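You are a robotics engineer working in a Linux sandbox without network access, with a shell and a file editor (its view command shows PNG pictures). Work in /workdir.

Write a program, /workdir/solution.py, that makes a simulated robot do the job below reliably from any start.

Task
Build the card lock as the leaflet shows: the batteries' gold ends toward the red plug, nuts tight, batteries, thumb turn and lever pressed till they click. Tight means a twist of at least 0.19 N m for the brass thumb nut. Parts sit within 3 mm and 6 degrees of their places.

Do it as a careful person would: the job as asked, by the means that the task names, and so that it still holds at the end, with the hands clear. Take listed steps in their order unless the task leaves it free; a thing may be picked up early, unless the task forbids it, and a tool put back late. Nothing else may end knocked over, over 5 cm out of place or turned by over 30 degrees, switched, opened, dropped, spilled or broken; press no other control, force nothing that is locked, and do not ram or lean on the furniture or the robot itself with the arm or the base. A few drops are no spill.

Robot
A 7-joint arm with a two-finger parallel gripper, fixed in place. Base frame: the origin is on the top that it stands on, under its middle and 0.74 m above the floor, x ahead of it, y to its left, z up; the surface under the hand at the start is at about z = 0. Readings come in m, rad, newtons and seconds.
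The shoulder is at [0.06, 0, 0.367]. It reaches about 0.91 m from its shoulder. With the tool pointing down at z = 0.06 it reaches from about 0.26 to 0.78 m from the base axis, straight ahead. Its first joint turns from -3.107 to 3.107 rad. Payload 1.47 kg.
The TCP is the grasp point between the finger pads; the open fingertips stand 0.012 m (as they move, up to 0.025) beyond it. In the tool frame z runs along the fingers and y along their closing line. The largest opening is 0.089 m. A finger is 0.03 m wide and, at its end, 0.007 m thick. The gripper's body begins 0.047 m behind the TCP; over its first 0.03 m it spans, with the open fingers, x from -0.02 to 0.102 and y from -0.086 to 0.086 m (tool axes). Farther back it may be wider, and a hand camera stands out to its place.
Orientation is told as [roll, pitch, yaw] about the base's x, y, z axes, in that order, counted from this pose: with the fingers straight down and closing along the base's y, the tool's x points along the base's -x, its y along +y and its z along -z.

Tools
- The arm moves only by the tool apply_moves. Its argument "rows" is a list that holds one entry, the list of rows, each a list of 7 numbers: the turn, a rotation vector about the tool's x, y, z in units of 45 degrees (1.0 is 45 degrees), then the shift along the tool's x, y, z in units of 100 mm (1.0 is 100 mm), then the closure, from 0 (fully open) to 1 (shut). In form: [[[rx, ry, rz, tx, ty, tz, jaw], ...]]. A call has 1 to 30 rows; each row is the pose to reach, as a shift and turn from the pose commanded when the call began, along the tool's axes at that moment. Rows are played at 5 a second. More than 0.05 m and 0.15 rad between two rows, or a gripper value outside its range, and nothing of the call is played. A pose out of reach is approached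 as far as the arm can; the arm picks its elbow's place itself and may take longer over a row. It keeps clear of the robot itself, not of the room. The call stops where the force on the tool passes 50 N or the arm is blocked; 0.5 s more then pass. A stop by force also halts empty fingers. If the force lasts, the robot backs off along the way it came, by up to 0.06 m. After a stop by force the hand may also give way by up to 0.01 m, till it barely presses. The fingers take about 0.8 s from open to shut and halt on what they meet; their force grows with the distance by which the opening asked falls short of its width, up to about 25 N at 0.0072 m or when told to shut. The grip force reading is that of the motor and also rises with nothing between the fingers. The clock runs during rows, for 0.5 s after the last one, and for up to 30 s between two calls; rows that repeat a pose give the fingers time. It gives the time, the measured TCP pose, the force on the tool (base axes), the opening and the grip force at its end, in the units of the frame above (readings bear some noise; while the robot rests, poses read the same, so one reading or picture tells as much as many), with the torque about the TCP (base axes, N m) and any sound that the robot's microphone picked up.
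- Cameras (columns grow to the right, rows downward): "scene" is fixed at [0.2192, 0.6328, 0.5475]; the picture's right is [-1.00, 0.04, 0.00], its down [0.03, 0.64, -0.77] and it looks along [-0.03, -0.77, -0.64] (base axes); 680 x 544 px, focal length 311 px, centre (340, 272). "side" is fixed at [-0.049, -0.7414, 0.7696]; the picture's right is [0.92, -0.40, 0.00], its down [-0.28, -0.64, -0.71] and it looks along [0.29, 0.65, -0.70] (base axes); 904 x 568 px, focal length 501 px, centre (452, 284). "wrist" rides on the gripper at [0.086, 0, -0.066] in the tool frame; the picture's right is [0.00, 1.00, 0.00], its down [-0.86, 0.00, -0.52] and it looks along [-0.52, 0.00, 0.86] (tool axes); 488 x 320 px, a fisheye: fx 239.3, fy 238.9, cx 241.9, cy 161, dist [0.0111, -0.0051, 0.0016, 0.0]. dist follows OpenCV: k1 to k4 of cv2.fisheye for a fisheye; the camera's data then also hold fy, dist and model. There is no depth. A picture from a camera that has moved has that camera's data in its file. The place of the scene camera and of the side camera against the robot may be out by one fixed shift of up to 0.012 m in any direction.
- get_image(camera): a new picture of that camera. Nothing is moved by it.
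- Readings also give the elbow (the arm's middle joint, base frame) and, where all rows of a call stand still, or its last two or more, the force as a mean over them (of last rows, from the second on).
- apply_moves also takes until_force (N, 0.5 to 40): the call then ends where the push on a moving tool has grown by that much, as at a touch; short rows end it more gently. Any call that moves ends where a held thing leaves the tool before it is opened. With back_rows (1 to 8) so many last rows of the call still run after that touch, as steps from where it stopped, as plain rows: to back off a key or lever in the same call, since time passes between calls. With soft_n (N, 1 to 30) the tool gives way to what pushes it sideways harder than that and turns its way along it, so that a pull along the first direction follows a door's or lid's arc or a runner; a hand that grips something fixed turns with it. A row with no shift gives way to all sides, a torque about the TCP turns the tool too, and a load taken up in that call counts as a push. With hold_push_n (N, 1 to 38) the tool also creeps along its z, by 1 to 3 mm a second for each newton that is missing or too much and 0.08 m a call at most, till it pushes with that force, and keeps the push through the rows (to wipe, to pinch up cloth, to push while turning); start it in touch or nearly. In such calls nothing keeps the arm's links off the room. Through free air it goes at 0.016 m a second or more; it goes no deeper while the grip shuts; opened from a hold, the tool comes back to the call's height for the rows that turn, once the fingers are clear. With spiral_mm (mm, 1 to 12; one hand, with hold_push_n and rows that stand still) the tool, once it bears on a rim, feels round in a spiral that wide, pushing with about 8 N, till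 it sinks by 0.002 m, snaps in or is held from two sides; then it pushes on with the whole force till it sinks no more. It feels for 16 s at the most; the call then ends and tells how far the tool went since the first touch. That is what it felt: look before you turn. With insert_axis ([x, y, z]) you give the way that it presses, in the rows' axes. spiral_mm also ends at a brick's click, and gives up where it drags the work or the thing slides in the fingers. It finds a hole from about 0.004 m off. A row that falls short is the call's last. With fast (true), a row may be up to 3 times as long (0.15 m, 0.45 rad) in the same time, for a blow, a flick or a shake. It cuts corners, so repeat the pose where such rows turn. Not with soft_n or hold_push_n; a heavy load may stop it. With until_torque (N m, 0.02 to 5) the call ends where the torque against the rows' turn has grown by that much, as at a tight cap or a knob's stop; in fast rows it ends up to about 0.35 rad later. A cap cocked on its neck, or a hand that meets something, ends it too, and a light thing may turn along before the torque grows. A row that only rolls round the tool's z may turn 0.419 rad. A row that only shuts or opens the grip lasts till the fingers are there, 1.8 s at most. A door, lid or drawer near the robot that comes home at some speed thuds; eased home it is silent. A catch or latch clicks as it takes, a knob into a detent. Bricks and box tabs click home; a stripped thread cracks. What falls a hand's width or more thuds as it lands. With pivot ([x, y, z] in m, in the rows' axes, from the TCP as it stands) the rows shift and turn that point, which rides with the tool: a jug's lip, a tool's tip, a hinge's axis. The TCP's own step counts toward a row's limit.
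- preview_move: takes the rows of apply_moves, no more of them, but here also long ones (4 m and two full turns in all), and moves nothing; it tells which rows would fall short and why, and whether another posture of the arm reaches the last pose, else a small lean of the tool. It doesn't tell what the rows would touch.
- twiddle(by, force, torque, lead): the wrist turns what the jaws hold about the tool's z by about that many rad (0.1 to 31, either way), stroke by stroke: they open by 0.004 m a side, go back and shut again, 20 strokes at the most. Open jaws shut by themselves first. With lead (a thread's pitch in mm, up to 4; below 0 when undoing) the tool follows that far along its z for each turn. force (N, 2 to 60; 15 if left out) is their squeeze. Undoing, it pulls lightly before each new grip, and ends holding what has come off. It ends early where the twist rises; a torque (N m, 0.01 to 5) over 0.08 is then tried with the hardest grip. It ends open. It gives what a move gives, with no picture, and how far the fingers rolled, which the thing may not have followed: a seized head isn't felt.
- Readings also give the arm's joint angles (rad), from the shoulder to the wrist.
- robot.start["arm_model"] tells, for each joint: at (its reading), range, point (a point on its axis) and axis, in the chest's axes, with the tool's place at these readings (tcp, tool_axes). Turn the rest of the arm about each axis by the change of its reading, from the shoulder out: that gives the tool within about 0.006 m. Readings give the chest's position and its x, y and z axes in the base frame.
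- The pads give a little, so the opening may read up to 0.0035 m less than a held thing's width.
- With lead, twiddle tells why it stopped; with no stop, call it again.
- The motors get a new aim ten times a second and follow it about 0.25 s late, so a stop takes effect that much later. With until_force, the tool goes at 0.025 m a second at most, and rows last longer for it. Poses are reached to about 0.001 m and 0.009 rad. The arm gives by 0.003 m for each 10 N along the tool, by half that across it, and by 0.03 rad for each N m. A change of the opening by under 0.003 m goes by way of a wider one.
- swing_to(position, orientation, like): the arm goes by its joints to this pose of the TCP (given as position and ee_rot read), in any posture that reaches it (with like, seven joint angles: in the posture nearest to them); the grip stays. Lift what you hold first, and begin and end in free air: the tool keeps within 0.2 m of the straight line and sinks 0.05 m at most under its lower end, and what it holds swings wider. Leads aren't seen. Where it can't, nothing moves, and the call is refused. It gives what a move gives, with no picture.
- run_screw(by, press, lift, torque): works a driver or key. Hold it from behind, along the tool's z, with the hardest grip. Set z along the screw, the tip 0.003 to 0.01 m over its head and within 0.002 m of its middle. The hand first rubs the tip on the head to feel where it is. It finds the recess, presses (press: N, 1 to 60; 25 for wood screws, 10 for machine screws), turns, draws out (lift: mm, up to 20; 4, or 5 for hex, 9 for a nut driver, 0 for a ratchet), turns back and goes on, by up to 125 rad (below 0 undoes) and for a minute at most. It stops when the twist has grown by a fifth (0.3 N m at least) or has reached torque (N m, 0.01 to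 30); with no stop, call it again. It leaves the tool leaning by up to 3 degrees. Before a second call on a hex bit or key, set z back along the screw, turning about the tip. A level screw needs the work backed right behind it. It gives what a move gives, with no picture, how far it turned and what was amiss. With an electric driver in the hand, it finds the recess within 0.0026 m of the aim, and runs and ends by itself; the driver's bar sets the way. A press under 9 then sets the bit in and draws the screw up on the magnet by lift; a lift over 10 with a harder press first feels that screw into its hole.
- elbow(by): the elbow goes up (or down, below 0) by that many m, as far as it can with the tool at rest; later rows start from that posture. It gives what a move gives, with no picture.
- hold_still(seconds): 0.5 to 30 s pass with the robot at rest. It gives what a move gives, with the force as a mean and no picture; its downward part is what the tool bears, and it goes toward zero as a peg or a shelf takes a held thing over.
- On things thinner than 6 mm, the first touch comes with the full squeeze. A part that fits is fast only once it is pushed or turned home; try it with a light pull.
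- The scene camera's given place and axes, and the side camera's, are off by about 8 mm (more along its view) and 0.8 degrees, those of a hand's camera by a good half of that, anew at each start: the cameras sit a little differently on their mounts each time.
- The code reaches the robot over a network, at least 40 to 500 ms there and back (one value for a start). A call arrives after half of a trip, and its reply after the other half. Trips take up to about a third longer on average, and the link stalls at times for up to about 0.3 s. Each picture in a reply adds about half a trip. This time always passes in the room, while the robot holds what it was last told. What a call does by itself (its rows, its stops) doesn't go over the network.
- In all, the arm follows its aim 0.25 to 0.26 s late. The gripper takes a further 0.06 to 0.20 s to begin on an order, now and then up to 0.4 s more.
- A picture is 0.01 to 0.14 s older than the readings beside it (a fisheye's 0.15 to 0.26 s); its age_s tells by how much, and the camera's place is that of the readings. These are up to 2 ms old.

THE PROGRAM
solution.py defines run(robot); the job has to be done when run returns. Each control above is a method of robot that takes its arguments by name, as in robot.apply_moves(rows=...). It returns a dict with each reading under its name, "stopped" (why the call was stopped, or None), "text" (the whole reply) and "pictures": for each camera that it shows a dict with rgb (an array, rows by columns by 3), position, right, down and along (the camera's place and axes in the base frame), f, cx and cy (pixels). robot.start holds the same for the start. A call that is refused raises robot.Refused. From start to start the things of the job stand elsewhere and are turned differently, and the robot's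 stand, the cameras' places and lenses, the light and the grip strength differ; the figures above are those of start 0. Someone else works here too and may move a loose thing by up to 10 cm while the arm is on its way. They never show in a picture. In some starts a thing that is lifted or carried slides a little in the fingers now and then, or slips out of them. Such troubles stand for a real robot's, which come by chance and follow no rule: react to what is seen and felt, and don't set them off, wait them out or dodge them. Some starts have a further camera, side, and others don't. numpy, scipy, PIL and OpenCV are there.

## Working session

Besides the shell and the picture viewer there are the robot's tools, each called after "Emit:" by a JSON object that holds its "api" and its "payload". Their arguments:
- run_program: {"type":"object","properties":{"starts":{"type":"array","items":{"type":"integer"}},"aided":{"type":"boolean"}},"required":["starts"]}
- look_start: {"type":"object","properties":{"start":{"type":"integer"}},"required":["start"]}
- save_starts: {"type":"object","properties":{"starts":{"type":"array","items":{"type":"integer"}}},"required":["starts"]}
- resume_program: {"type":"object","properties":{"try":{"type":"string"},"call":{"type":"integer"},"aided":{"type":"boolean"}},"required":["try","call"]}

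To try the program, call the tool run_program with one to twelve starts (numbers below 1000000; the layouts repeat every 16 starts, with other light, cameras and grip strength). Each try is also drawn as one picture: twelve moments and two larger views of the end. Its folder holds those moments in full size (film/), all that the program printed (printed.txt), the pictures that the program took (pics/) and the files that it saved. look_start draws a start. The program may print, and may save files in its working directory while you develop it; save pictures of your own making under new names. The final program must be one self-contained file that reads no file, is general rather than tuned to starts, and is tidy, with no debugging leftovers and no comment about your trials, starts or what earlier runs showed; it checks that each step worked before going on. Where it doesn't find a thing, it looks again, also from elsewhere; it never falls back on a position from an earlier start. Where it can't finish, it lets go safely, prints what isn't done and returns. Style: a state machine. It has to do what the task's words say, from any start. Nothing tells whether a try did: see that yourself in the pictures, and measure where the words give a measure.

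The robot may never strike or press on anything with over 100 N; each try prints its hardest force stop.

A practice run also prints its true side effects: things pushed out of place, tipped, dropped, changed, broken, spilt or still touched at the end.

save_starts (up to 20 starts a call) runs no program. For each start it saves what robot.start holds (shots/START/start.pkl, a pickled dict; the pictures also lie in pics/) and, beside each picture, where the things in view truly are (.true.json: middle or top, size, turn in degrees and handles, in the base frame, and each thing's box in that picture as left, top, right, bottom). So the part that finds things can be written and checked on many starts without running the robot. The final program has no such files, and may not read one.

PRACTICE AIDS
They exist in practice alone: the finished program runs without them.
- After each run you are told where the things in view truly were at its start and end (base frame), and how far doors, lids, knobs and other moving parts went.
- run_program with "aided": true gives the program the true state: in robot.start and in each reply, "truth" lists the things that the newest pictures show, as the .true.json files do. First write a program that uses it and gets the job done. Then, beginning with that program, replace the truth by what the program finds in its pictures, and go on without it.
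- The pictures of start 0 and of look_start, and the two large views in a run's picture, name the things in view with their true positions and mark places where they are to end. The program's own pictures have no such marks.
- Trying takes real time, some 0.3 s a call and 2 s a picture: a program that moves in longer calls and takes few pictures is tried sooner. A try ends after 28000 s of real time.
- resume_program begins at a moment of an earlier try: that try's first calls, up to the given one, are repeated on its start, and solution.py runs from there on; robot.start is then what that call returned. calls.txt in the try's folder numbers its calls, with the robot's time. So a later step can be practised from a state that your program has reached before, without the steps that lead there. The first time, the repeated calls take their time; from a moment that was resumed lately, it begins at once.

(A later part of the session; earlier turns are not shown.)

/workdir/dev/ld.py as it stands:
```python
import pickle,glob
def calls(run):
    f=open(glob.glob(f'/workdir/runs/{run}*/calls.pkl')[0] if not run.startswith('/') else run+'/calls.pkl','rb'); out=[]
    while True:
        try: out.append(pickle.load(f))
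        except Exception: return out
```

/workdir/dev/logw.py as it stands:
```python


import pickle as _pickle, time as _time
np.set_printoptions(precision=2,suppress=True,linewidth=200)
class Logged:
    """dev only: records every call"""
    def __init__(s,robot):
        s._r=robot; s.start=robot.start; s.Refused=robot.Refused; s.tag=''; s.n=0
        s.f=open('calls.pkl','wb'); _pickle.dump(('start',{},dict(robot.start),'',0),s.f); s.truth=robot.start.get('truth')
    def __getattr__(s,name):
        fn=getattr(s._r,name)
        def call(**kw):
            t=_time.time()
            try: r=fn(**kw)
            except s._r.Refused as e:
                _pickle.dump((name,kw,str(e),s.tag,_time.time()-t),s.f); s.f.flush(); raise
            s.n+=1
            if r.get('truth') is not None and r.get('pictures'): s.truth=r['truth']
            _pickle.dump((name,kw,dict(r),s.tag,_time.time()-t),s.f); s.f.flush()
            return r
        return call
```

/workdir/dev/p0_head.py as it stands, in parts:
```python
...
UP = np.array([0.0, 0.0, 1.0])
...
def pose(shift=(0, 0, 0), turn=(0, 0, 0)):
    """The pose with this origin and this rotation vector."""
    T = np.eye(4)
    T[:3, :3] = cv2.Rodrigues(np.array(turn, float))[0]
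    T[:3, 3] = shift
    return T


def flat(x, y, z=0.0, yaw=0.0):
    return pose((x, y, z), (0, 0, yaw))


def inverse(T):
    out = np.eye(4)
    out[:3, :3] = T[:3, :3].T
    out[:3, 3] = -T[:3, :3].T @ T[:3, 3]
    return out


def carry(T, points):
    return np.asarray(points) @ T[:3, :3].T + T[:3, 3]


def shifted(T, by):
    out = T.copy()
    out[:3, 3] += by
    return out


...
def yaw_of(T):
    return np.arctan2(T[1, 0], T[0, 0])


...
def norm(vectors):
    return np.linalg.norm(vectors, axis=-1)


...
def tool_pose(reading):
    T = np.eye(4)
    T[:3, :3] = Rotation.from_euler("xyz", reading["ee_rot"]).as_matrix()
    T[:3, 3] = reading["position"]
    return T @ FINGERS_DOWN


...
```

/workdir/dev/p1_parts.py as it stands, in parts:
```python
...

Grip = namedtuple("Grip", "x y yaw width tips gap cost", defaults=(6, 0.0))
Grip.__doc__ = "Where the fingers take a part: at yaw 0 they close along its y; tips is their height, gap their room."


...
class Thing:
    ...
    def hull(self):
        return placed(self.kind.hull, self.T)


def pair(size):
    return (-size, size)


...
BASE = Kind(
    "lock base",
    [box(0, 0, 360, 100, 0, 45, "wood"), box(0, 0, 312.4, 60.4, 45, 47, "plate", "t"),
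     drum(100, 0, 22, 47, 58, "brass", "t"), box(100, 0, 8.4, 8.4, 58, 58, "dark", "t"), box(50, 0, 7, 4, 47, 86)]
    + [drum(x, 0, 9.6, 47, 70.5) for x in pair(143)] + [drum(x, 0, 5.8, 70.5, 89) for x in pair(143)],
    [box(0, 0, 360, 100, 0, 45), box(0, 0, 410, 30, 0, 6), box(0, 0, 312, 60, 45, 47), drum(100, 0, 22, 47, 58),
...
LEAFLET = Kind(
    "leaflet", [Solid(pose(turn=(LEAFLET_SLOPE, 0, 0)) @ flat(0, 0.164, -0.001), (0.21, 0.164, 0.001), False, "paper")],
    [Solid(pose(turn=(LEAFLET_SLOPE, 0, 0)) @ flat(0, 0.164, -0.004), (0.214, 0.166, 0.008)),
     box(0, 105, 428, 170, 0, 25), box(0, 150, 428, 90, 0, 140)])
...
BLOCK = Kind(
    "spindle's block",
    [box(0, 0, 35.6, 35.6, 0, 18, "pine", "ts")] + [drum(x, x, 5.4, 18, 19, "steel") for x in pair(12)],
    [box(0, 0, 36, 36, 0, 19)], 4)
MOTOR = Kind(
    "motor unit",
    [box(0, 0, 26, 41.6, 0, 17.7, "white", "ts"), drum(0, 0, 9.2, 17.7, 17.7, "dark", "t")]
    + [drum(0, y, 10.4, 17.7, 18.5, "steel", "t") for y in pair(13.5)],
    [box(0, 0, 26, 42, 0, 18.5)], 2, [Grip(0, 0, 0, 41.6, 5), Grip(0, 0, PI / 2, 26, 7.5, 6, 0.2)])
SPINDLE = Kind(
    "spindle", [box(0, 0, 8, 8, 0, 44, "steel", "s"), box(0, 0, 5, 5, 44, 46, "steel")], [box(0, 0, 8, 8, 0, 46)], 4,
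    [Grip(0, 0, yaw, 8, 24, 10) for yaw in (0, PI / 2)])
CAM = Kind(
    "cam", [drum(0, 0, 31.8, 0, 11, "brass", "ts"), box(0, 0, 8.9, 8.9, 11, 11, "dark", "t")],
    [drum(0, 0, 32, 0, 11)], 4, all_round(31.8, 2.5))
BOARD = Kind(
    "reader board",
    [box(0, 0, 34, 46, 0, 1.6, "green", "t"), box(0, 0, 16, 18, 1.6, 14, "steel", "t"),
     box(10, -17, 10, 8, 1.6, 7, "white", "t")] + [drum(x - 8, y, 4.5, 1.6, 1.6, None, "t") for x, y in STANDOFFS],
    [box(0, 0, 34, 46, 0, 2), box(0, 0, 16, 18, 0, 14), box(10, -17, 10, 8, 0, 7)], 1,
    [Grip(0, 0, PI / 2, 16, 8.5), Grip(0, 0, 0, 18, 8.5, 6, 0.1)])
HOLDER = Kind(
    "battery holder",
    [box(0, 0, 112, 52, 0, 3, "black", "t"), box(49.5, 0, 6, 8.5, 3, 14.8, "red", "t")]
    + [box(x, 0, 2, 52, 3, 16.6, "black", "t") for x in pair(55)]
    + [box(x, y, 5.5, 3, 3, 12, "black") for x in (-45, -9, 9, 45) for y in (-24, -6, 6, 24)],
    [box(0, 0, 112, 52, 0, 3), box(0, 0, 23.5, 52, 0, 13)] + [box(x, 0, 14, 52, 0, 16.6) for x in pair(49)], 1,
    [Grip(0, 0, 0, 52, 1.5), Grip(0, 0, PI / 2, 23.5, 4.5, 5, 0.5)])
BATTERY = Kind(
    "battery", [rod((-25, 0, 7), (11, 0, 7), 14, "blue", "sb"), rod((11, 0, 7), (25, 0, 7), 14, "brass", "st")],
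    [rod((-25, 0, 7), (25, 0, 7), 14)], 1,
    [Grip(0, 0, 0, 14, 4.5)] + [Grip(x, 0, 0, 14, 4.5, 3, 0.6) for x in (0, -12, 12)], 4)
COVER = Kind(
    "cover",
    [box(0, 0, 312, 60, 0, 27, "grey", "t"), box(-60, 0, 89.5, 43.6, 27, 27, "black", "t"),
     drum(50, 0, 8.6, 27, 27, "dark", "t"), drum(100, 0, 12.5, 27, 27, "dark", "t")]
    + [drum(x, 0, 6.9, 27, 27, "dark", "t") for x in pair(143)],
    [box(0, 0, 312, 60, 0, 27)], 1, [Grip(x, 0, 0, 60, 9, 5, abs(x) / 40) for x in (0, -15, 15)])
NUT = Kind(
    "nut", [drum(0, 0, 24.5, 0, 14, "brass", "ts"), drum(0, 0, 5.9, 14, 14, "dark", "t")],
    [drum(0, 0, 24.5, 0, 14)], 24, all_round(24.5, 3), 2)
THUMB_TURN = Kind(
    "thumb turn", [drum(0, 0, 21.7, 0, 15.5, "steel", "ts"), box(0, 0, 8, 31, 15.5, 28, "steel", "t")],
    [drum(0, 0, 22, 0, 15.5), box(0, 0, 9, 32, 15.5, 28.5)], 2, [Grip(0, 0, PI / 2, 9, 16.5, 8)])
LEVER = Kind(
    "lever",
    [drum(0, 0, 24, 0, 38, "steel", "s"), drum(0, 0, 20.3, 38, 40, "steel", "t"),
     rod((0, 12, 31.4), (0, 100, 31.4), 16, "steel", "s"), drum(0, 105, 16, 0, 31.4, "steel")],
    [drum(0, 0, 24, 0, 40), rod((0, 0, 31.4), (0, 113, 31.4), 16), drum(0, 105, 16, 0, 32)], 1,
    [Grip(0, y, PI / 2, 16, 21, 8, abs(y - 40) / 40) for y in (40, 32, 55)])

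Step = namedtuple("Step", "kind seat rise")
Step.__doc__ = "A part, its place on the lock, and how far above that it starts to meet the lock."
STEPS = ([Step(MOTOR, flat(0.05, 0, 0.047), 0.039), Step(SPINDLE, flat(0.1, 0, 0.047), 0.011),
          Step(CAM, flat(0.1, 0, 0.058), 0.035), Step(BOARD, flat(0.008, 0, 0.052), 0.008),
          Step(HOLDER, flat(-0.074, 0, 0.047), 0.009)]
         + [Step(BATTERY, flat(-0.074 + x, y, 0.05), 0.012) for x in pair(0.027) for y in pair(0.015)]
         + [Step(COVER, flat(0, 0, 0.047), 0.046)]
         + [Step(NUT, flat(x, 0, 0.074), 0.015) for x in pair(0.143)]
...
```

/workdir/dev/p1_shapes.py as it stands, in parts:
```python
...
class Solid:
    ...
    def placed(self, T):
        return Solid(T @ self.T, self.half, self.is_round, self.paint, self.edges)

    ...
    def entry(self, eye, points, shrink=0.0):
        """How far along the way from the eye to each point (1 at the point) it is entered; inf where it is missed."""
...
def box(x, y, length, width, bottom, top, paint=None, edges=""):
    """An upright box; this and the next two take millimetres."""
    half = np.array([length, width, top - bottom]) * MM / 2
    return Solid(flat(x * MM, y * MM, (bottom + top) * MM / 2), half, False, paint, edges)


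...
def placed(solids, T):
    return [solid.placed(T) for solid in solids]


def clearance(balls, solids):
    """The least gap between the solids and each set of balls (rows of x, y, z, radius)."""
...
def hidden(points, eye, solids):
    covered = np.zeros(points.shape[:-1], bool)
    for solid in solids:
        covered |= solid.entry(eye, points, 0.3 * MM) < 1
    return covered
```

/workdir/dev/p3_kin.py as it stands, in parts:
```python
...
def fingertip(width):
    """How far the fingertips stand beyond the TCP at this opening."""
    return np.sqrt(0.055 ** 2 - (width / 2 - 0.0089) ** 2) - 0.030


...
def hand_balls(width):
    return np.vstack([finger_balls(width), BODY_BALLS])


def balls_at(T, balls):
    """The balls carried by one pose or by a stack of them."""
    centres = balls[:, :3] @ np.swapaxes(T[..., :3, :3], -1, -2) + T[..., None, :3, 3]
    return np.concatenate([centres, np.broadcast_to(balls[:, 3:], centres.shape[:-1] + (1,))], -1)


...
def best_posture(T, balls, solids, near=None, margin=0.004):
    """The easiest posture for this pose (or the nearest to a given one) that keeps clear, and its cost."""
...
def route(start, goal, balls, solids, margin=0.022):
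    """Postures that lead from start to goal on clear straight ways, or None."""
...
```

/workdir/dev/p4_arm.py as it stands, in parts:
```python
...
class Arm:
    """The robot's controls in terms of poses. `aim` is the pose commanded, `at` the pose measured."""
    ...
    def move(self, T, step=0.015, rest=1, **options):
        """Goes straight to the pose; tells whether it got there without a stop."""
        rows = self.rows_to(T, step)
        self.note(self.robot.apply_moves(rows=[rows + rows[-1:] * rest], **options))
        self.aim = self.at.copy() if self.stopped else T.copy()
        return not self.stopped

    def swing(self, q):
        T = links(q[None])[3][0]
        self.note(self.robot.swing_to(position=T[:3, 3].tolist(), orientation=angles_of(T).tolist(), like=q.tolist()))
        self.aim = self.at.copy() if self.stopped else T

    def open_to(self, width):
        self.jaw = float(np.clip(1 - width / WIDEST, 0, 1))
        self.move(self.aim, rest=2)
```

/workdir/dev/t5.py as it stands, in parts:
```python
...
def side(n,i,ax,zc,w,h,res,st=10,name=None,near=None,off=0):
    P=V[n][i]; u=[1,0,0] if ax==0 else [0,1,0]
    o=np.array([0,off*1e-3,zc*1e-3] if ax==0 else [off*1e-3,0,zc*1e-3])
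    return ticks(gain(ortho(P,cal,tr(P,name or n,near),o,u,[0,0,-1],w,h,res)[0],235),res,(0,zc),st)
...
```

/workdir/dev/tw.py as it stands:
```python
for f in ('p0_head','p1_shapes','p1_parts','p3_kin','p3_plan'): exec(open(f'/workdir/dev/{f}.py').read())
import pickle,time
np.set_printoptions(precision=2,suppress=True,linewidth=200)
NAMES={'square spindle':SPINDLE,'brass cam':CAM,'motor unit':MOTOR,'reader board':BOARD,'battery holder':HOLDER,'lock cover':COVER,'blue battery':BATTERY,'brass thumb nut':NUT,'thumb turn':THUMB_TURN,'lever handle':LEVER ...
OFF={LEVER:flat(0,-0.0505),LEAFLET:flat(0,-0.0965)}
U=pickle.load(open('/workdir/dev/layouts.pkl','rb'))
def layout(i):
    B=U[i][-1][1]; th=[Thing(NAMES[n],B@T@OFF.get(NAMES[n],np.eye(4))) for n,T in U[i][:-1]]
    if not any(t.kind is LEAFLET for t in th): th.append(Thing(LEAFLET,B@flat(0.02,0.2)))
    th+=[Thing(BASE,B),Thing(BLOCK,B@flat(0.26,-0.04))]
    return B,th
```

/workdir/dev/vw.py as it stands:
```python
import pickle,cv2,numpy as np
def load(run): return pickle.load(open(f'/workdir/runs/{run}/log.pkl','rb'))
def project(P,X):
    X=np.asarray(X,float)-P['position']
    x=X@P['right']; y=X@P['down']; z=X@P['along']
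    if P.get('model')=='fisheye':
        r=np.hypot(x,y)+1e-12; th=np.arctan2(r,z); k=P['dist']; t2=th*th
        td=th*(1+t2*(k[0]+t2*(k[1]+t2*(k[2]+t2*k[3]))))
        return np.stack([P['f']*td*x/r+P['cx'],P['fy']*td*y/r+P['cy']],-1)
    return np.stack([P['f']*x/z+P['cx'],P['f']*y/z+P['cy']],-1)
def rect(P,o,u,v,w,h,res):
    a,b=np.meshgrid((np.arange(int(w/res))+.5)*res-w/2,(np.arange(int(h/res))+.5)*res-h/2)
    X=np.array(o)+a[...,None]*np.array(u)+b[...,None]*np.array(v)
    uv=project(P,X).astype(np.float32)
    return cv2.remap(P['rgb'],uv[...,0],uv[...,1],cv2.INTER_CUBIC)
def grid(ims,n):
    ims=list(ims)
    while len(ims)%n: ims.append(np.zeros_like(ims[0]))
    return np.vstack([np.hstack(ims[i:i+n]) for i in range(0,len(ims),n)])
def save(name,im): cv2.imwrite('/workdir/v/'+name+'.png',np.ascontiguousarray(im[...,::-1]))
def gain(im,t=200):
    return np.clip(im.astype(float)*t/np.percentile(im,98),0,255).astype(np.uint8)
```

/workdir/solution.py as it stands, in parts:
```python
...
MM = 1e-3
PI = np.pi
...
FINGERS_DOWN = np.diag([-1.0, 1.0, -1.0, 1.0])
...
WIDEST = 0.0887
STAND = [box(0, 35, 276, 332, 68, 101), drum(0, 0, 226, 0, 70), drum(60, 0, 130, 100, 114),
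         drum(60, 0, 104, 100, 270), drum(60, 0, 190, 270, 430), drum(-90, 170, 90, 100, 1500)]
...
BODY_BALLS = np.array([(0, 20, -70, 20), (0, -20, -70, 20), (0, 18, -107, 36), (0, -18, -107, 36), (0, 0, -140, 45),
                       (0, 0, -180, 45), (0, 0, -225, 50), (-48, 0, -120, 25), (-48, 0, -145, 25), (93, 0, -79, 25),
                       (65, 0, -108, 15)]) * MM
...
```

```bash
cd /workdir/dev && python3 - <<'EOF'
s=open('p1_parts.py').read()
s=s.replace('''Grip = namedtuple("Grip", "x y yaw width tips gap cost", defaults=(6, 0.0))
Grip.__doc__ = "Where the fingers take a part: at yaw 0 they close along its y; tips is their height, gap their room."
''','''# Where the fingers take a part. At yaw 0 they close along its y; tips is their height and gap their room on each side.
# A grip that isn't exact only serves to bring the part to a better place; skew is how far askew it may be taken for that.
Grip = namedtuple("Grip", "x y yaw width tips gap cost skew exact", defaults=(6, 0.0, 0.0, True))
''')
s=s.replace("[Grip(0, 0, 0, 41.6, 5), Grip(0, 0, PI / 2, 26, 7.5, 6, 0.2)]","[Grip(0, 0, 0, 41.6, 5, skew=0.25), Grip(0, 0, PI / 2, 26, 7.5, 6, 0.2, 0.4)]")
s=s.replace("Grip(0, 0, PI / 2, 23.5, 4.5, 5, 0.5)]","Grip(0, 0, PI / 2, 23.5, 4.5, 5, 0.3, exact=False)]")
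s=s.replace("[Grip(0, 0, 0, 14, 4.5)] + [Grip(x, 0, 0, 14, 4.5, 3, 0.6) for x in (0, -12, 12)], 4)","[Grip(0, 0, 0, 14, 4.5, skew=0.7), Grip(0, 0, 0, 14, 4.5, 3, 0.5, 0.4)]\n    + [Grip(x, 0, 0, 14, 3, 3, 0.6, 0.3, False) for x in pair(20)], 4)")
s=s.replace('''Step = namedtuple("Step", "kind seat rise")
Step.__doc__ = "A part, its place on the lock, and how far above that it starts to meet the lock."
''','''# The leaflet's steps: a part, its seat on the lock, and how far above that it first meets the lock.
Step = namedtuple("Step", "kind seat rise")
''')
open('p1_parts.py','w').write(s)
EOF
cat > p3_plan.py <<'EOF'


# ---------------------------------------------------------------- choosing a grasp

BACK_OFF = 0.06
Grasp = namedtuple("Grasp", "hold width opening cost")  # hold is the tool's pose in the part's frame


def grasp_from(grip, flip, lean=0.0, shift=0.0, skew=0.0):
    """The grip, leaning about the closing line with the fingers' lowest corner a little past the part's middle."""
    corner = np.sign(lean) * 0.016
    lowest = np.sign(lean) * max(0.002, 0.016 - 0.02 * abs(lean)) + shift
    hold = (flat(grip.x * MM, grip.y * MM, grip.tips * MM, grip.yaw + flip + skew) @ pose((lowest, 0, 0), (0, lean, 0))
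            @ flat(-corner, 0, fingertip(grip.width * MM)) @ FINGERS_DOWN)
    opening = grip.width / np.cos(skew) + (32 + 2 * abs(shift) / MM) * np.tan(abs(skew)) + 2 * grip.gap
    cost = grip.cost + 2 * abs(lean) + 2 * abs(skew) + 80 * abs(shift)
    return Grasp(hold, grip.width * MM, min(WIDEST, opening * MM), cost)


def exact_grasps(kind):
    """The upright grasps, with which a part can be fitted."""
    found = [grasp_from(grip, flip) for grip in kind.grips if grip.exact for flip in (0, PI)]
    return sorted(found, key=lambda grasp: grasp.cost)


def rough_grasps(kind, rng):
    """Many grasps that are good enough to bring a part to a better place."""
    found = [grasp_from(grip, flip, lean) for grip in kind.grips for flip in (0, PI)
             for lean in np.linspace(-0.8, 0.8, 9)]
    for _ in range(2500):
        grip = kind.grips[rng.integers(len(kind.grips))]
        lean, shift, skew = rng.uniform(-1, 1, 3) * (0.9, 0.012 if grip.skew else 0.003, grip.skew)
        found.append(grasp_from(grip, PI * rng.integers(2), lean, shift, skew))
    return sorted(found, key=lambda grasp: grasp.cost)


def part_balls(kind, hold):
    """A held part as balls, in the tool's frame."""
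    rows = []
    for solid in placed(kind.hull, inverse(hold)):
        size = max(solid.half.min(), 0.004)
        ticks = [np.linspace(-1, 1, int(np.ceil(half / size - 1.01)) + 1) * max(half - size, 0) for half in solid.half]
        rows += [(*centre, size * 1.15) for centre in carry(solid.T, list(itertools.product(*ticks)))]
    return np.array(rows)


def backed_off(T, distance=BACK_OFF):
    return T @ flat(0, 0, -distance)


def way_in(T, entry, width, solids):
    """The posture at `entry` from which a straight move reaches T, and its cost; None if that way isn't clear."""
    balls = hand_balls(width)
    stack = np.array([shifted(T, (entry[:3, 3] - T[:3, 3]) * share) for share in (0, 0.15, 0.4, 0.7, 1)])
    own = clearance(balls_at(stack, balls), STAND).min()
    if own < 0.004:
        return None, np.inf
    fingers = clearance(balls_at(stack, balls[:-len(BODY_BALLS)]), solids).min()
    body = clearance(balls_at(stack, BODY_BALLS), solids).min()
    if fingers < 0.0005 or body < 0.006:
        return None, np.inf
    q, cost = best_posture(T, balls, solids)
    if q is None:
        return None, np.inf
    first, _ = best_posture(entry, balls, solids, q, 0.008)
    if first is None or abs(first - q)[[1, 3, 4, 5]].max() > 0.8:
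        return None, np.inf
    return first, cost + 200 * max(0, 0.004 - fingers) + 30 * max(0, 0.02 - body) + 100 * max(0, 0.015 - own)


def seats_of(step, lock):
    return [lock @ step.seat @ flat(0, 0, 0, 2 * PI * k / step.kind.repeats) for k in range(step.kind.repeats)]
EOF
cat > k5.py <<'EOF'
exec(open('/workdir/dev/tw.py').read())
rng=np.random.default_rng(0)
for L in range(16):
    B,th=layout(L); wall=box(0,535,3000,200,-100,1500).placed(B); done=set(); t0=time.time(); out=[]
    for st in STEPS:
        c=[t for t in th if t.kind is st.kind and id(t) not in done]
        p=c[0]; others=[s for t in th if t is not p for s in t.hull()]+[wall]
        ok=any(way_in(p.T@g.hold,backed_off(p.T@g.hold),g.opening,others)[0] is not None for g in exact_grasps(st.kind))
        if not ok:
            best=(np.inf,None); n=0
            for g in rough_grasps(st.kind,rng):
                if g.cost>best[0]: break
                T=p.T@g.hold; q,c1=way_in(T,backed_off(T),g.opening,others); n+=q is not None
                if g.cost+c1<best[0]: best=(g.cost+c1,np.degrees(np.arccos(-g.hold[2,2])),g.width*1e3,g.opening*1e3,c1,n,q)
            out.append(f'{st.kind.name[:9]}{(p.T[:2,3]*1e3).round()} {np.array(best[:-1])} {best[-1]}')
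        p.T=B@st.seat; done.add(id(p))
    print(L,round(time.time()-t0,1),*out,sep='\n   ')
EOF
python3 k5.py
```

```text
0
   2.3
   battery[187. 188.] [ 0.72  0.   14.   20.    0.12  1.  ] [ 0.71 -0.1   0.23  3.1   0.16  0.14 -1.55]
   nut[ 152. -114.] [ 1.84 22.92 24.5  36.5   1.04  7.  ] [ 1.18  0.39 -1.56  2.97  0.5   0.64  2.43]
1
   0.9
   cam[ 440. -645.] [ 0.39  9.7  31.8  43.8   0.02  4.  ] [-1.05  1.16  0.    0.97  0.03  0.84 -0.16]
2
   4.7
   reader bo[ 69. 245.] [  1.17  26.95  16.    28.     0.16 175.  ] [ 1.39  0.22 -0.04  2.57  0.28  0.8   0.19]
   battery h[179.  79.] [ 1.34  5.96 23.5  33.5   0.81 26.  ] [-0.37  0.24  1.01  2.8   2.7  -0.32 -2.04]
   battery[151. -58.] [inf] None
3
   2.4
   battery h[201.  65.] [  1.    18.64  23.5   33.5    0.03 125.  ] [ 0.4  -0.08  0.04  2.99 -0.01  0.56 -0.02]
   battery[166. 203.] [ 2.38 45.84 14.   20.    0.18 36.  ] [ 1.5   0.52  0.01  2.27 -0.35  1.13 -0.16]
4
   2.3
   battery h[190.  60.] [ 1.79 22.08 23.5  33.5   0.71 31.  ] [-0.04 -0.11  0.2   3.03  0.44  0.58 -2.95]
5
   1.9
   battery[151. 237.] [ 1.78 22.92 14.   20.    0.38 21.  ] [ 1.41  0.16  0.1   2.69 -0.56  0.63 -0.37]
   battery[ 162. -129.] [ 2.12 22.92 14.   20.    0.72 19.  ] [ 0.09 -0.09 -0.54  3.01 -0.73  0.57  2.88]
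6
   1.9
   battery h[183.  53.] [ 1.41  5.17 23.5  33.5   0.92 17.  ] [-0.42  0.17  0.84  2.82  2.86 -0.29 -2.29]
7
   1.4
   battery[172.  -6.] [ 2.46 45.84 14.   20.    0.26 21.  ] [ 0.63  0.32  0.03  2.68 -0.33  0.94 -0.05]
   nut[ 329. -665.] [ 0.16  2.11 24.5  36.5   0.04  6.  ] [-1.2   1.19  0.04  0.88 -0.04  1.04  0.09]
8
   4.5
   battery h[253.  74.] [ 0.58  6.19 23.5  33.5   0.06 79.  ] [ 0.31 -0.11  0.06  3.05  0.04  0.31  0.02]
   battery[355. -98.] [ 1.26  0.   14.   20.    0.66  1.  ] [-0.41  0.13  0.03  2.78 -0.02  0.23 -2.01]
   battery[130. 258.] [ 1.52  0.   14.   20.    0.92  1.  ] [ 1.11  0.01  0.27  2.96 -0.02  0.17 -1.52]
   lever[ 457. -637.] [ 0.41  8.92 16.   32.    0.08  5.  ] [-1.15  1.17  0.09  0.87  0.07  1.03  2.01]
9
   1.3
   battery h[179. 166.] [ 1.07 13.32 23.5  33.5   0.22 71.  ] [ 0.41 -0.05  0.47  2.95  0.31  0.46  0.23]
10
   1.8
   battery h[163. 142.] [ 1.37 16.73 23.5  33.5   0.46 50.  ] [ 0.73 -0.11  0.03  3.03  0.45  0.48  0.33]
11
   1.2
   battery[574. 340.] [ 0.7  11.46 14.   26.    0.3   1.  ] [ 0.66  0.87  0.    1.45 -0.24  0.91 -1.06]
   nut[175. -27.] [ 1.06 25.57 24.5  36.5   0.11 26.  ] [-0.43 -0.04  0.14  2.98  0.07  0.65  0.02]
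12
   0.1
13
   0.2
   battery[785. 144.] [ 0.48 11.46 14.   26.    0.08  1.  ] [ 0.28  1.16 -0.06  0.95 -0.13  0.91  0.96]
14
   1.3
   motor uni[170. -82.] [ 2.38 27.   26.   55.4   0.19 46.  ] [-0.43  0.02 -0.11  2.88 -0.09  0.71 -0.05]
15
   1.1
   battery h[192. 144.] [ 0.81 10.45 23.5  33.5   0.14 68.  ] [ 0.68 -0.1   0.12  3.02  0.21  0.4   0.19]
```

```bash
cd /workdir/dev && cat > p2_view.py <<'EOF'


# ---------------------------------------------------------------- the hand camera

class Camera:
    """The fisheye on the hand. Its place on the tool is refined on the lock base."""

    def __init__(self, reading):
        picture = reading["pictures"]["wrist"]
        place = np.eye(4)
        axes = np.array([picture["right"], picture["down"], picture["along"]]).T
        place[:3, :3], place[:3, 3] = Rotation.from_matrix(axes).as_matrix(), picture["position"]
        self.mount = inverse(tool_pose(reading)) @ place
        self.focal = np.array([picture["f"], picture["fy"]])
        self.centre = np.array([picture["cx"], picture["cy"]]) - 0.5
        self.dist = np.append(np.array(picture["dist"])[::-1], 1)
        self.size = np.array(picture["rgb"].shape[1::-1])
        pixels = np.stack(np.meshgrid(*map(np.arange, self.size)), -1)
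        offsets = (pixels - self.centre) / self.focal
        angle = norm(offsets)
        for _ in range(4):
            angle = norm(offsets) / np.polyval(self.dist, angle ** 2)
        self.rays = np.dstack([offsets * (np.sin(angle) / (norm(offsets) + 1e-9))[..., None], np.cos(angle)])
        self.field = (angle < 1.0) & (pixels > 2).all(-1) & (pixels < self.size - [3, 24]).all(-1)

    def project(self, points):
        """Pixels of points that are given in the camera's frame."""
        aside = norm(points[..., :2]) + 1e-12
        angle = np.arctan2(aside, points[..., 2])
        scale = angle * np.polyval(self.dist, np.minimum(angle, 1.4) ** 2) / aside
        return points[..., :2] * scale[..., None] * self.focal + self.centre

    def free_field(self, width):
        """The pixels that show the room and not the fingers."""
        pad, tip = width / 2 / MM, fingertip(width) / MM
        mask = self.field.astype(np.uint8)
        for side in (-1, 1):
            for half, inner, outer, front, back in ((16.5, 0, 8, 0, 20), (16.5, 0, 13, 14, 45), (20, -8, 42, 42, 70)):
                corners = itertools.product(pair(half), side * (pad + np.array([inner - 0.5, outer])),
                                            (tip - front + 0.5, tip - back))
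                pixels = self.project(carry(inverse(self.mount), np.array(list(corners)) * MM))
                cv2.fillConvexPoly(mask, cv2.convexHull(pixels.round().astype(np.int32)), 0)
        return cv2.erode(mask, np.ones((5, 5), np.uint8)) > 0


def sample(image, pixels):
    """The image's values at these pixels, interpolated."""
    shape = pixels.shape[:-1]
    count = int(np.prod(shape))
    grid = np.zeros((count // 4096 + 1, 4096 if count > 4096 else max(count, 1), 2), np.float32)
    grid.reshape(-1, 2)[:count] = pixels.reshape(-1, 2)
    values = cv2.remap(image, grid, None, cv2.INTER_LINEAR, borderMode=cv2.BORDER_REPLICATE)
    return values.reshape((-1,) + image.shape[2:])[:count].reshape(shape + image.shape[2:])


class View:
    """One picture of the hand camera, with the pose of the tool."""

    def __init__(self, camera, rgb, tool, width):
        self.camera, self.rgb, self.tool = camera, rgb, tool
        self.free = camera.free_field(width)
        self.soft = cv2.GaussianBlur(np.sqrt(rgb.astype(np.float32)), (0, 0), 0.6)

    @property
    def place(self):
        return self.tool @ self.camera.mount

    @property
    def eye(self):
        return self.place[:3, 3]

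    def project(self, points):
        return self.camera.project(carry(inverse(self.place), points))

    def shows(self, pixels):
        column, row = np.moveaxis(np.clip(pixels.round(), 0, self.camera.size - 1).astype(int), -1, 0)
        return self.free[row, column]

    def ground(self, height):
        """Where each pixel's ray meets the level plane at this height."""
        rays = self.camera.rays @ self.place[:3, :3].T
        return self.eye + rays * ((height - self.eye[2]) / np.minimum(rays[..., 2:], -0.02))
EOF
cat > e8.py <<'EOF'
import os,re,pickle
NAMES={'square spindle':SPINDLE,'brass cam':CAM,'motor unit':MOTOR,'reader board':BOARD,'battery holder':HOLDER,'lock cover':COVER,'blue battery':BATTERY,'brass thumb nut':NUT,'thumb turn':THUMB_TURN,'lever handle':LEVER,'leaflet':LEAFLET}
OFF={LEVER:flat(0,-0.0505),LEAFLET:flat(0,-0.0965)}
def tpose(t): return flat(*t['centre'][:2],t['foot_top_z'][0],np.radians(t['yaw']))@OFF.get(NAMES[t['name']],np.eye(4))
def run(robot):
    robot=Logged(robot); a=Arm(robot); cam=Camera(robot.start); rng=np.random.default_rng(0)
    L=int(re.search(r'start(\d+)',os.getcwd()).group(1))%16
    U=pickle.load(open('/workdir/dev/layouts.pkl','rb'))[L]; B=U[-1][1]
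    th=[Thing(NAMES[n],B@T@OFF.get(NAMES[n],np.eye(4))) for n,T in U[:-1]]
    if not any(t.kind is LEAFLET for t in th): th.append(Thing(LEAFLET,B@flat(0.02,0.18)))
    th+=[Thing(BASE,B),Thing(BLOCK,B@flat(0.26,-0.04))]
    fixed=[box(0,535,3000,200,-100,1500).placed(B),box(0,0,4000,4000,-100,0)]
    def solids(skip=None): return [s for t in th if t is not skip for s in t.hull()]+fixed
    def travel(q):
        r=route(a.q,q,hand_balls(a.width),solids())
        if r is None: print('no route',a.q,q); return False
        try:
            for w in r:
                q0=a.q; n=int(abs(w-q0)[:6].max()/1.2)+1
                for k in range(1,n+1):
                    a.swing(q0+(w-q0)*k/n)
                    if a.stopped: print('STOP',a.stopped); return False
                if abs(a.q-w).max()>0.6: print('dq',a.q,w)
        except robot.Refused as e: print('refused',a.q,w,e); return False
        return True
    def pic(tag):
        robot.tag=tag; r=robot.get_image(camera='wrist'); robot.tag=''
        for t in r['truth']:
            if t['name'] in NAMES:
                T=tpose(t); c=min([x for x in th if x.kind is NAMES[t['name']]],key=lambda x:norm(x.T[:2,3]-T[:2,3]))
                if norm(c.T[:2,3]-T[:2,3])>0.005: print('moved',t['name'],c.T[:2,3],T[:2,3],tag)
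                c.T=T
    def viewpose(X,dist,yaw,lean):
        R=flat(0,0,0,yaw)@pose(turn=(0,lean,0))@FINGERS_DOWN
        off=carry(cam.mount,np.array([0,-0.13,0.99])*dist)
        return shifted(R,X-R[:3,:3]@off)
    def look(X,dist,tag,yaws=None,leans=(0,0.2,0.4,-0.2)):
        best=(np.inf,None); az=np.arctan2(X[1],X[0]-0.06); so=solids(); hb=hand_balls(a.width)
        for yaw in (az+PI+np.arange(-3,5)*PI/4 if yaws is None else yaws):
            for lean in leans:
                T=viewpose(X,dist,yaw,lean)
                if clearance(balls_at(T,hb),so)<0.025 or hidden(X[None]+[0,0,.012],(T@cam.mount)[:3,3],STAND+[s for t in th if t.kind is LEAFLET for s in t.hull()])[0]: continue
                q,c=best_posture(T,hb,so,None,0.012)
                if q is None: continue
                c+=abs(lean-(0.3 if yaws is None else 0))+0.1*norm(q-a.q)
                if c<best[0]: best=(c,q)
        if best[1] is None: print('no view',tag,X); return
        if travel(best[1]): pic(tag)
    a.move(shifted(a.aim,UP*max(0,0.32-a.aim[2,3])),rest=0,step=0.04)
    for az in (-0.6,0.6):
        look(np.array([0.06+0.3*np.cos(az),0.3*np.sin(az),0]),0.42,'first',[az+PI],(0.2,))
    for u,v in [(-0.42,-0.14),(-0.42,0.17),(0,0.16),(0.42,0.17),(0.42,-0.14)]:
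        look(carry(B,[u,v,0]),0.33,'survey')
    for u,yaw in [(0.08,0),(0.08,PI),(0.08,PI/2),(-0.08,PI/2),(-0.08,0),(-0.08,PI)]:
        look(carry(B,[u,0,0.047]),0.19,'base',[yaw_of(B)+yaw+d for d in (0,0.4,-0.4)],(0,))
    parts=[t for t in th if t.kind.grips]
    parts.sort(key=lambda t:-(inverse(B)@t.T)[0,3])
    for p in parts:
        for attempt in range(2):
            best=(np.inf,None); so=solids(p)[:-1]; T0=p.T
            for gs in (exact_grasps(p.kind),rough_grasps(p.kind,rng)):
                for g in gs:
                    if g.cost>best[0]: break
                    T=p.T@g.hold; q,c1=way_in(T,backed_off(T),g.opening,so)
                    if q is not None and g.cost+c1+0.05*norm(q-a.q)<best[0]: best=(g.cost+c1+0.05*norm(q-a.q),q,g)
                if best[1] is not None: break
            if best[1] is None: print('no grasp',p.kind.name); break
            g=best[2]; a.jaw=float(1-g.opening/WIDEST)
            if not travel(best[1]): break
            a.open_to(g.opening); pic(('pre',p.kind.name))
            if norm(p.T[:2,3]-T0[:2,3])>0.004: continue
            if g.cost>0.45 or best[0]>1.5:
                T=p.T@g.hold; a.move(backed_off(T,0.004),step=0.01,until_force=5.)
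                print('down',p.kind.name,p.T[:2,3],round(best[0],1),(a.at[:3,3]-T[:3,3])*1e3,a.stopped,[l for l in a.text.split('\n') if 'reach' in l])
                pic(('at',p.kind.name)); a.move(backed_off(T),rest=0)
            break
EOF
cat p0_head.py p1_shapes.py p1_parts.py p3_kin.py p2_view.py p3_plan.py p4_arm.py logw.py e8.py > ../solution.py; python3 -c "import sys; sys.path.insert(0,'..'); import solution"
```

```text
(no output)
```

Emit:
{"api": "run_program", "payload": {"starts": [48,50,57,62], "aided": true}}

```text
start 48: the program ran to its end; ended at 117 s after 80 calls; force stops 0; side effects: none; picture: runs/010_start48/film.png
truly, at the start (base frame, m): square spindle middle [0.236, -0.31, 0.027], turned -90.0 degrees; brass cam middle [0.211, -0.373, 0.006], turned 2.0 degrees; motor unit middle [0.146, -0.501, 0.009], turned -99.0 degrees; reader board middle [0.28, 0.424, 0.007], turned 78.0 degrees; battery holder middle [0.198, 0.288, 0.009], turned 173.0 degrees; lock cover middle [0.419, -0.046, 0.014], turned -93.0 degrees; blue battery middle [0.479, 0.322, 0.007], turned 132.0 degrees; blue battery middle [0.44, 0.17, 0.007], turned -67.0 degrees; blue battery middle [0.084, 0.323, 0.007], turned -54.0 degrees; blue battery middle [0.187, 0.188, 0.007], turned 134.0 degrees; brass thumb nut middle [0.328, 0.155, 0.007], turned 45.0 degrees; brass thumb nut middle [0.152, -0.114, 0.007], turned -12.0 degrees; thumb turn middle [0.224, -0.471, 0.014], turned -150.0 degrees; lever handle middle [0.4, -0.387, 0.02], turned -128.0 degrees; leaflet middle [0.598, -0.005, 0.133], turned -90.0 degrees
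truly, at the end (base frame, m): square spindle middle [0.236, -0.31, 0.027], turned -90.0 degrees; brass cam middle [0.211, -0.373, 0.006], turned 2.0 degrees; motor unit middle [0.146, -0.501, 0.009], turned -99.0 degrees; reader board middle [0.28, 0.424, 0.007], turned 78.0 degrees; battery holder middle [0.198, 0.288, 0.009], turned 173.0 degrees; lock cover middle [0.419, -0.046, 0.014], turned -93.0 degrees; blue battery middle [0.479, 0.322, 0.007], turned 132.0 degrees; blue battery middle [0.44, 0.17, 0.007], turned -67.0 degrees; blue battery middle [0.084, 0.323, 0.007], turned -54.0 degrees; blue battery middle [0.187, 0.188, 0.007], turned 134.0 degrees; brass thumb nut middle [0.328, 0.155, 0.007], turned 45.0 degrees; brass thumb nut middle [0.152, -0.114, 0.007], turned -12.0 degrees; thumb turn middle [0.224, -0.471, 0.014], turned -150.0 degrees; lever handle middle [0.4, -0.387, 0.02], turned -128.0 degrees
down nut [ 0.15 -0.11] 1.9 [ 1.39 -0.33  4.64] None []
down battery [0.19 0.19] 0.9 [ 0.31 -1.01  3.73] None []

start 50: the program ran to its end; ended at 129 s after 84 calls; force stops 0; side effects: none; picture: runs/010_start50/film.png
truly, at the start (base frame, m): square spindle middle [0.186, -0.46, 0.027], turned -90.0 degrees; brass cam middle [0.168, -0.547, 0.006], turned 172.0 degrees; motor unit middle [0.104, -0.462, 0.009], turned 103.0 degrees; reader board middle [0.069, 0.245, 0.007], turned 142.0 degrees; battery holder middle [0.179, 0.079, 0.009], turned -92.0 degrees; lock cover middle [0.383, -0.198, 0.014], turned -92.0 degrees; blue battery middle [0.226, 0.112, 0.007], turned 125.0 degrees; blue battery middle [0.372, 0.003, 0.007], turned -157.0 degrees; blue battery middle [0.151, -0.058, 0.007], turned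 -126.0 degrees; blue battery middle [0.436, 0.107, 0.007], turned -61.0 degrees; brass thumb nut middle [0.222, 0.257, 0.007], turned -37.0 degrees; brass thumb nut middle [0.363, -0.5, 0.007], turned -143.0 degrees; thumb turn middle [0.133, -0.361, 0.014], turned 74.0 degrees; lever handle middle [0.47, -0.57, 0.02], turned -100.0 degrees; leaflet middle [0.538, -0.215, 0.133], turned -90.0 degrees
truly, at the end (base frame, m): square spindle middle [0.186, -0.46, 0.027], turned -90.0 degrees; brass cam middle [0.168, -0.547, 0.006], turned 172.0 degrees; motor unit middle [0.104, -0.462, 0.009], turned 103.0 degrees; reader board middle [0.09, 0.297, 0.007], turned 149.0 degrees; battery holder middle [0.179, 0.079, 0.009], turned -92.0 degrees; lock cover middle [0.383, -0.198, 0.014], turned -92.0 degrees; blue battery middle [0.226, 0.112, 0.007], turned 125.0 degrees; blue battery middle [0.372, 0.003, 0.007], turned -157.0 degrees; blue battery middle [0.151, -0.058, 0.007], turned -126.0 degrees; blue battery middle [0.436, 0.107, 0.007], turned -61.0 degrees; brass thumb nut middle [0.222, 0.257, 0.007], turned -37.0 degrees; brass thumb nut middle [0.363, -0.5, 0.007], turned -143.0 degrees; thumb turn middle [0.133, -0.361, 0.014], turned 74.0 degrees; lever handle middle [0.47, -0.57, 0.02], turned -100.0 degrees
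no grasp battery
down battery holder [0.18 0.08] 1.4 [ 1.35 -0.01  4.28] None []
down battery [0.23 0.11] 1.6 [ 0.38 -0.48  4.42] None []
down reader board [0.07 0.24] 1.3 [0.91 0.95 3.59] None []
moved reader board [0.07 0.24] [0.09 0.3 ] ('at', 'reader board')

start 57: the program ran to its end; ended at 112 s after 82 calls; force stops 0; side effects: none; picture: runs/010_start57/film.png
truly, at the start (base frame, m): square spindle middle [0.186, -0.41, 0.027], turned -90.0 degrees; brass cam middle [0.442, -0.449, 0.006], turned 93.0 degrees; motor unit middle [0.112, -0.643, 0.009], turned 83.0 degrees; reader board middle [0.215, 0.331, 0.007], turned -92.0 degrees; battery holder middle [0.179, 0.166, 0.009], turned 110.0 degrees; lock cover middle [0.358, -0.189, 0.014], turned -79.0 degrees; blue battery middle [0.394, 0.103, 0.007], turned -165.0 degrees; blue battery middle [0.385, 0.159, 0.007], turned -121.0 degrees; blue battery middle [0.326, 0.029, 0.007], turned -35.0 degrees; blue battery middle [0.308, 0.268, 0.007], turned 79.0 degrees; brass thumb nut middle [0.476, 0.101, 0.007], turned -169.0 degrees; brass thumb nut middle [0.342, -0.496, 0.007], turned -135.0 degrees; thumb turn middle [0.412, -0.511, 0.014], turned -73.0 degrees; lever handle middle [0.107, -0.546, 0.02], turned 78.0 degrees; leaflet middle [0.53, -0.15, 0.133], turned -90.0 degrees
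truly, at the end (base frame, m): square spindle middle [0.186, -0.41, 0.027], turned -90.0 degrees; brass cam middle [0.442, -0.449, 0.006], turned 93.0 degrees; motor unit middle [0.112, -0.643, 0.009], turned 83.0 degrees; reader board middle [0.215, 0.331, 0.007], turned -92.0 degrees; battery holder middle [0.179, 0.166, 0.009], turned 110.0 degrees; lock cover middle [0.358, -0.189, 0.014], turned -79.0 degrees; blue battery middle [0.394, 0.103, 0.007], turned -165.0 degrees; blue battery middle [0.385, 0.159, 0.007], turned -121.0 degrees; blue battery middle [0.326, 0.029, 0.007], turned -35.0 degrees; blue battery middle [0.308, 0.268, 0.007], turned 79.0 degrees; brass thumb nut middle [0.476, 0.101, 0.007], turned -169.0 degrees; brass thumb nut middle [0.342, -0.496, 0.007], turned -135.0 degrees; thumb turn middle [0.412, -0.511, 0.014], turned -73.0 degrees; lever handle middle [0.149, -0.513, 0.02], turned 89.0 degrees
moved lever handle [ 0.16 -0.56] [ 0.2  -0.51] ('pre', 'lever')
down battery holder [0.18 0.17] 1.1 [1.26 0.32 4.44] None []

start 62: the program ran to its end; ended at 118 s after 80 calls; force stops 0; side effects: none; picture: runs/010_start62/film.png
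truly, at the start (base frame, m): square spindle middle [0.236, -0.11, 0.027], turned -90.0 degrees; brass cam middle [0.529, -0.101, 0.006], turned 48.0 degrees; motor unit middle [0.17, -0.082, 0.009], turned -134.0 degrees; reader board middle [0.354, 0.573, 0.007], turned 87.0 degrees; battery holder middle [0.154, 0.456, 0.009], turned -62.0 degrees; lock cover middle [0.378, 0.179, 0.014], turned -92.0 degrees; blue battery middle [0.464, 0.266, 0.007], turned -112.0 degrees; blue battery middle [0.489, 0.493, 0.007], turned 57.0 degrees; blue battery middle [0.157, 0.361, 0.007], turned -153.0 degrees; blue battery middle [0.212, 0.57, 0.007], turned -132.0 degrees; brass thumb nut middle [0.106, 0.56, 0.007], turned -45.0 degrees; brass thumb nut middle [0.314, -0.35, 0.007], turned 169.0 degrees; thumb turn middle [0.187, -0.27, 0.014], turned -106.0 degrees; lever handle middle [0.391, -0.156, 0.02], turned -143.0 degrees; leaflet middle [0.593, 0.157, 0.133], turned -91.0 degrees
truly, at the end (base frame, m): square spindle middle [0.236, -0.11, 0.027], turned -90.0 degrees; brass cam middle [0.529, -0.101, 0.006], turned 48.0 degrees; motor unit middle [0.17, -0.082, 0.009], turned -134.0 degrees; reader board middle [0.354, 0.573, 0.007], turned 87.0 degrees; battery holder middle [0.154, 0.456, 0.009], turned -62.0 degrees; lock cover middle [0.378, 0.179, 0.014], turned -92.0 degrees; blue battery middle [0.464, 0.266, 0.007], turned -112.0 degrees; blue battery middle [0.489, 0.493, 0.007], turned 57.0 degrees; blue battery middle [0.157, 0.361, 0.007], turned -153.0 degrees; blue battery middle [0.212, 0.57, 0.007], turned -132.0 degrees; brass thumb nut middle [0.106, 0.56, 0.007], turned -45.0 degrees; brass thumb nut middle [0.314, -0.35, 0.007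], turned 169.0 degrees; thumb turn middle [0.187, -0.27, 0.014], turned -106.0 degrees; lever handle middle [0.391, -0.156, 0.02], turned -143.0 degrees
down motor unit [ 0.17 -0.08] 2.4 [ 1.67 -0.93  4.05] None []
```

```bash
cd /workdir; for d in runs/010_*; do echo $d; stat -c '%y %n' $d/pics/* | sort | sed -n '1p;$p' | cut -c12-19; cat $d/printed.txt; done; cd dev; python3 - <<'EOF'
from ld import *
import collections
for r in ('010_start48','010_start62'):
    C=calls(r); t=collections.defaultdict(list)
    for c in C: t[c[0]].append(c[4])
    print({k:(len(v),round(sum(v)/len(v),2)) for k,v in t.items()})
print([c for c in C if c[0]=='get_image'][0][2].keys())
EOF
df -h /workdir | tail -1
```

```text
runs/010_start48
00:00:00
00:00:00
down nut [ 0.15 -0.11] 1.9 [ 1.39 -0.33  4.64] None []
down battery [0.19 0.19] 0.9 [ 0.31 -1.01  3.73] None []
runs/010_start50
00:00:00
00:00:00
no grasp battery
down battery holder [0.18 0.08] 1.4 [ 1.35 -0.01  4.28] None []
down battery [0.23 0.11] 1.6 [ 0.38 -0.48  4.42] None []
down reader board [0.07 0.24] 1.3 [0.91 0.95 3.59] None []
moved reader board [0.07 0.24] [0.09 0.3 ] ('at', 'reader board')
runs/010_start57
00:00:00
00:00:00
moved lever handle [ 0.16 -0.56] [ 0.2  -0.51] ('pre', 'lever')
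down battery holder [0.18 0.17] 1.1 [1.26 0.32 4.44] None []
runs/010_start62
00:00:00
00:00:00
down motor unit [ 0.17 -0.08] 2.4 [ 1.67 -0.93  4.05] None []
{'start': (1, 0.0), 'apply_moves': (19, 0.81), 'swing_to': (32, 1.22), 'get_image': (29, 1.33)}
{'start': (1, 0.0), 'apply_moves': (17, 0.8), 'swing_to': (35, 1.15), 'get_image': (28, 1.33)}
dict_keys(['stopped', 'text', 'taken', 'truth', 'pictures'])
/dev/vda        252G  1.7G   80G   3% /
```

```bash
cd /workdir && stat -c '%w | %y %n' runs/010_* runs/010_*/calls.pkl | cut -c12-19,49-57,73-; cd dev && cat > ds.py <<'EOF'
exec(open('/workdir/dev/tw.py').read()); exec(open('/workdir/dev/p2_view.py').read())
from ld import *
from vw import grid,save,gain
def tpose(t): return flat(*t['centre'][:2],t['foot_top_z'][0],np.radians(t['yaw']))@OFF.get(NAMES[t['name']],np.eye(4))
def views(run):
    C=calls(run); cam=Camera(C[0][2]); last=C[0][2]; V=[]
    for i,(name,kw,r,tag,_) in enumerate(C[1:]):
        if not isinstance(r,dict): continue
        if 'position' in r: last=r
        if name=='get_image' and 'wrist' in r['pictures']:
            v=View(cam,r['pictures']['wrist']['rgb'],tool_pose(last),last['grip_width']); v.tag=tag; v.index=i+1
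            v.truth=[(NAMES[t['name']],tpose(t),t) for t in r.get('truth') or [] if t['name'] in NAMES]; V.append(v)
    return cam,V
def masked(v):
    im=v.rgb.copy(); e=v.free^(cv2.erode(v.free.astype(np.uint8),np.ones((3,3)))>0); im[e]=(255,0,255); return im
EOF
python3 - <<'EOF'
exec(open('ds.py').read())
cam,V=views('010_start48')
save('a',grid([masked(v) for v in V[:16]],4)); save('b',grid([masked(v) for v in V[16:]],4))
EOF
```

```text
19:28:43 19:30:290 runs/010_start48
19:28:44 19:30:390 runs/010_start50
19:28:42 19:30:280 runs/010_start57
19:28:43 19:30:280 runs/010_start62
19:28:44 19:30:210 runs/010_start48/calls.pkl
19:28:45 19:30:320 runs/010_start50/calls.pkl
19:28:44 19:30:200 runs/010_start57/calls.pkl
19:28:44 19:30:200 runs/010_start62/calls.pkl
```

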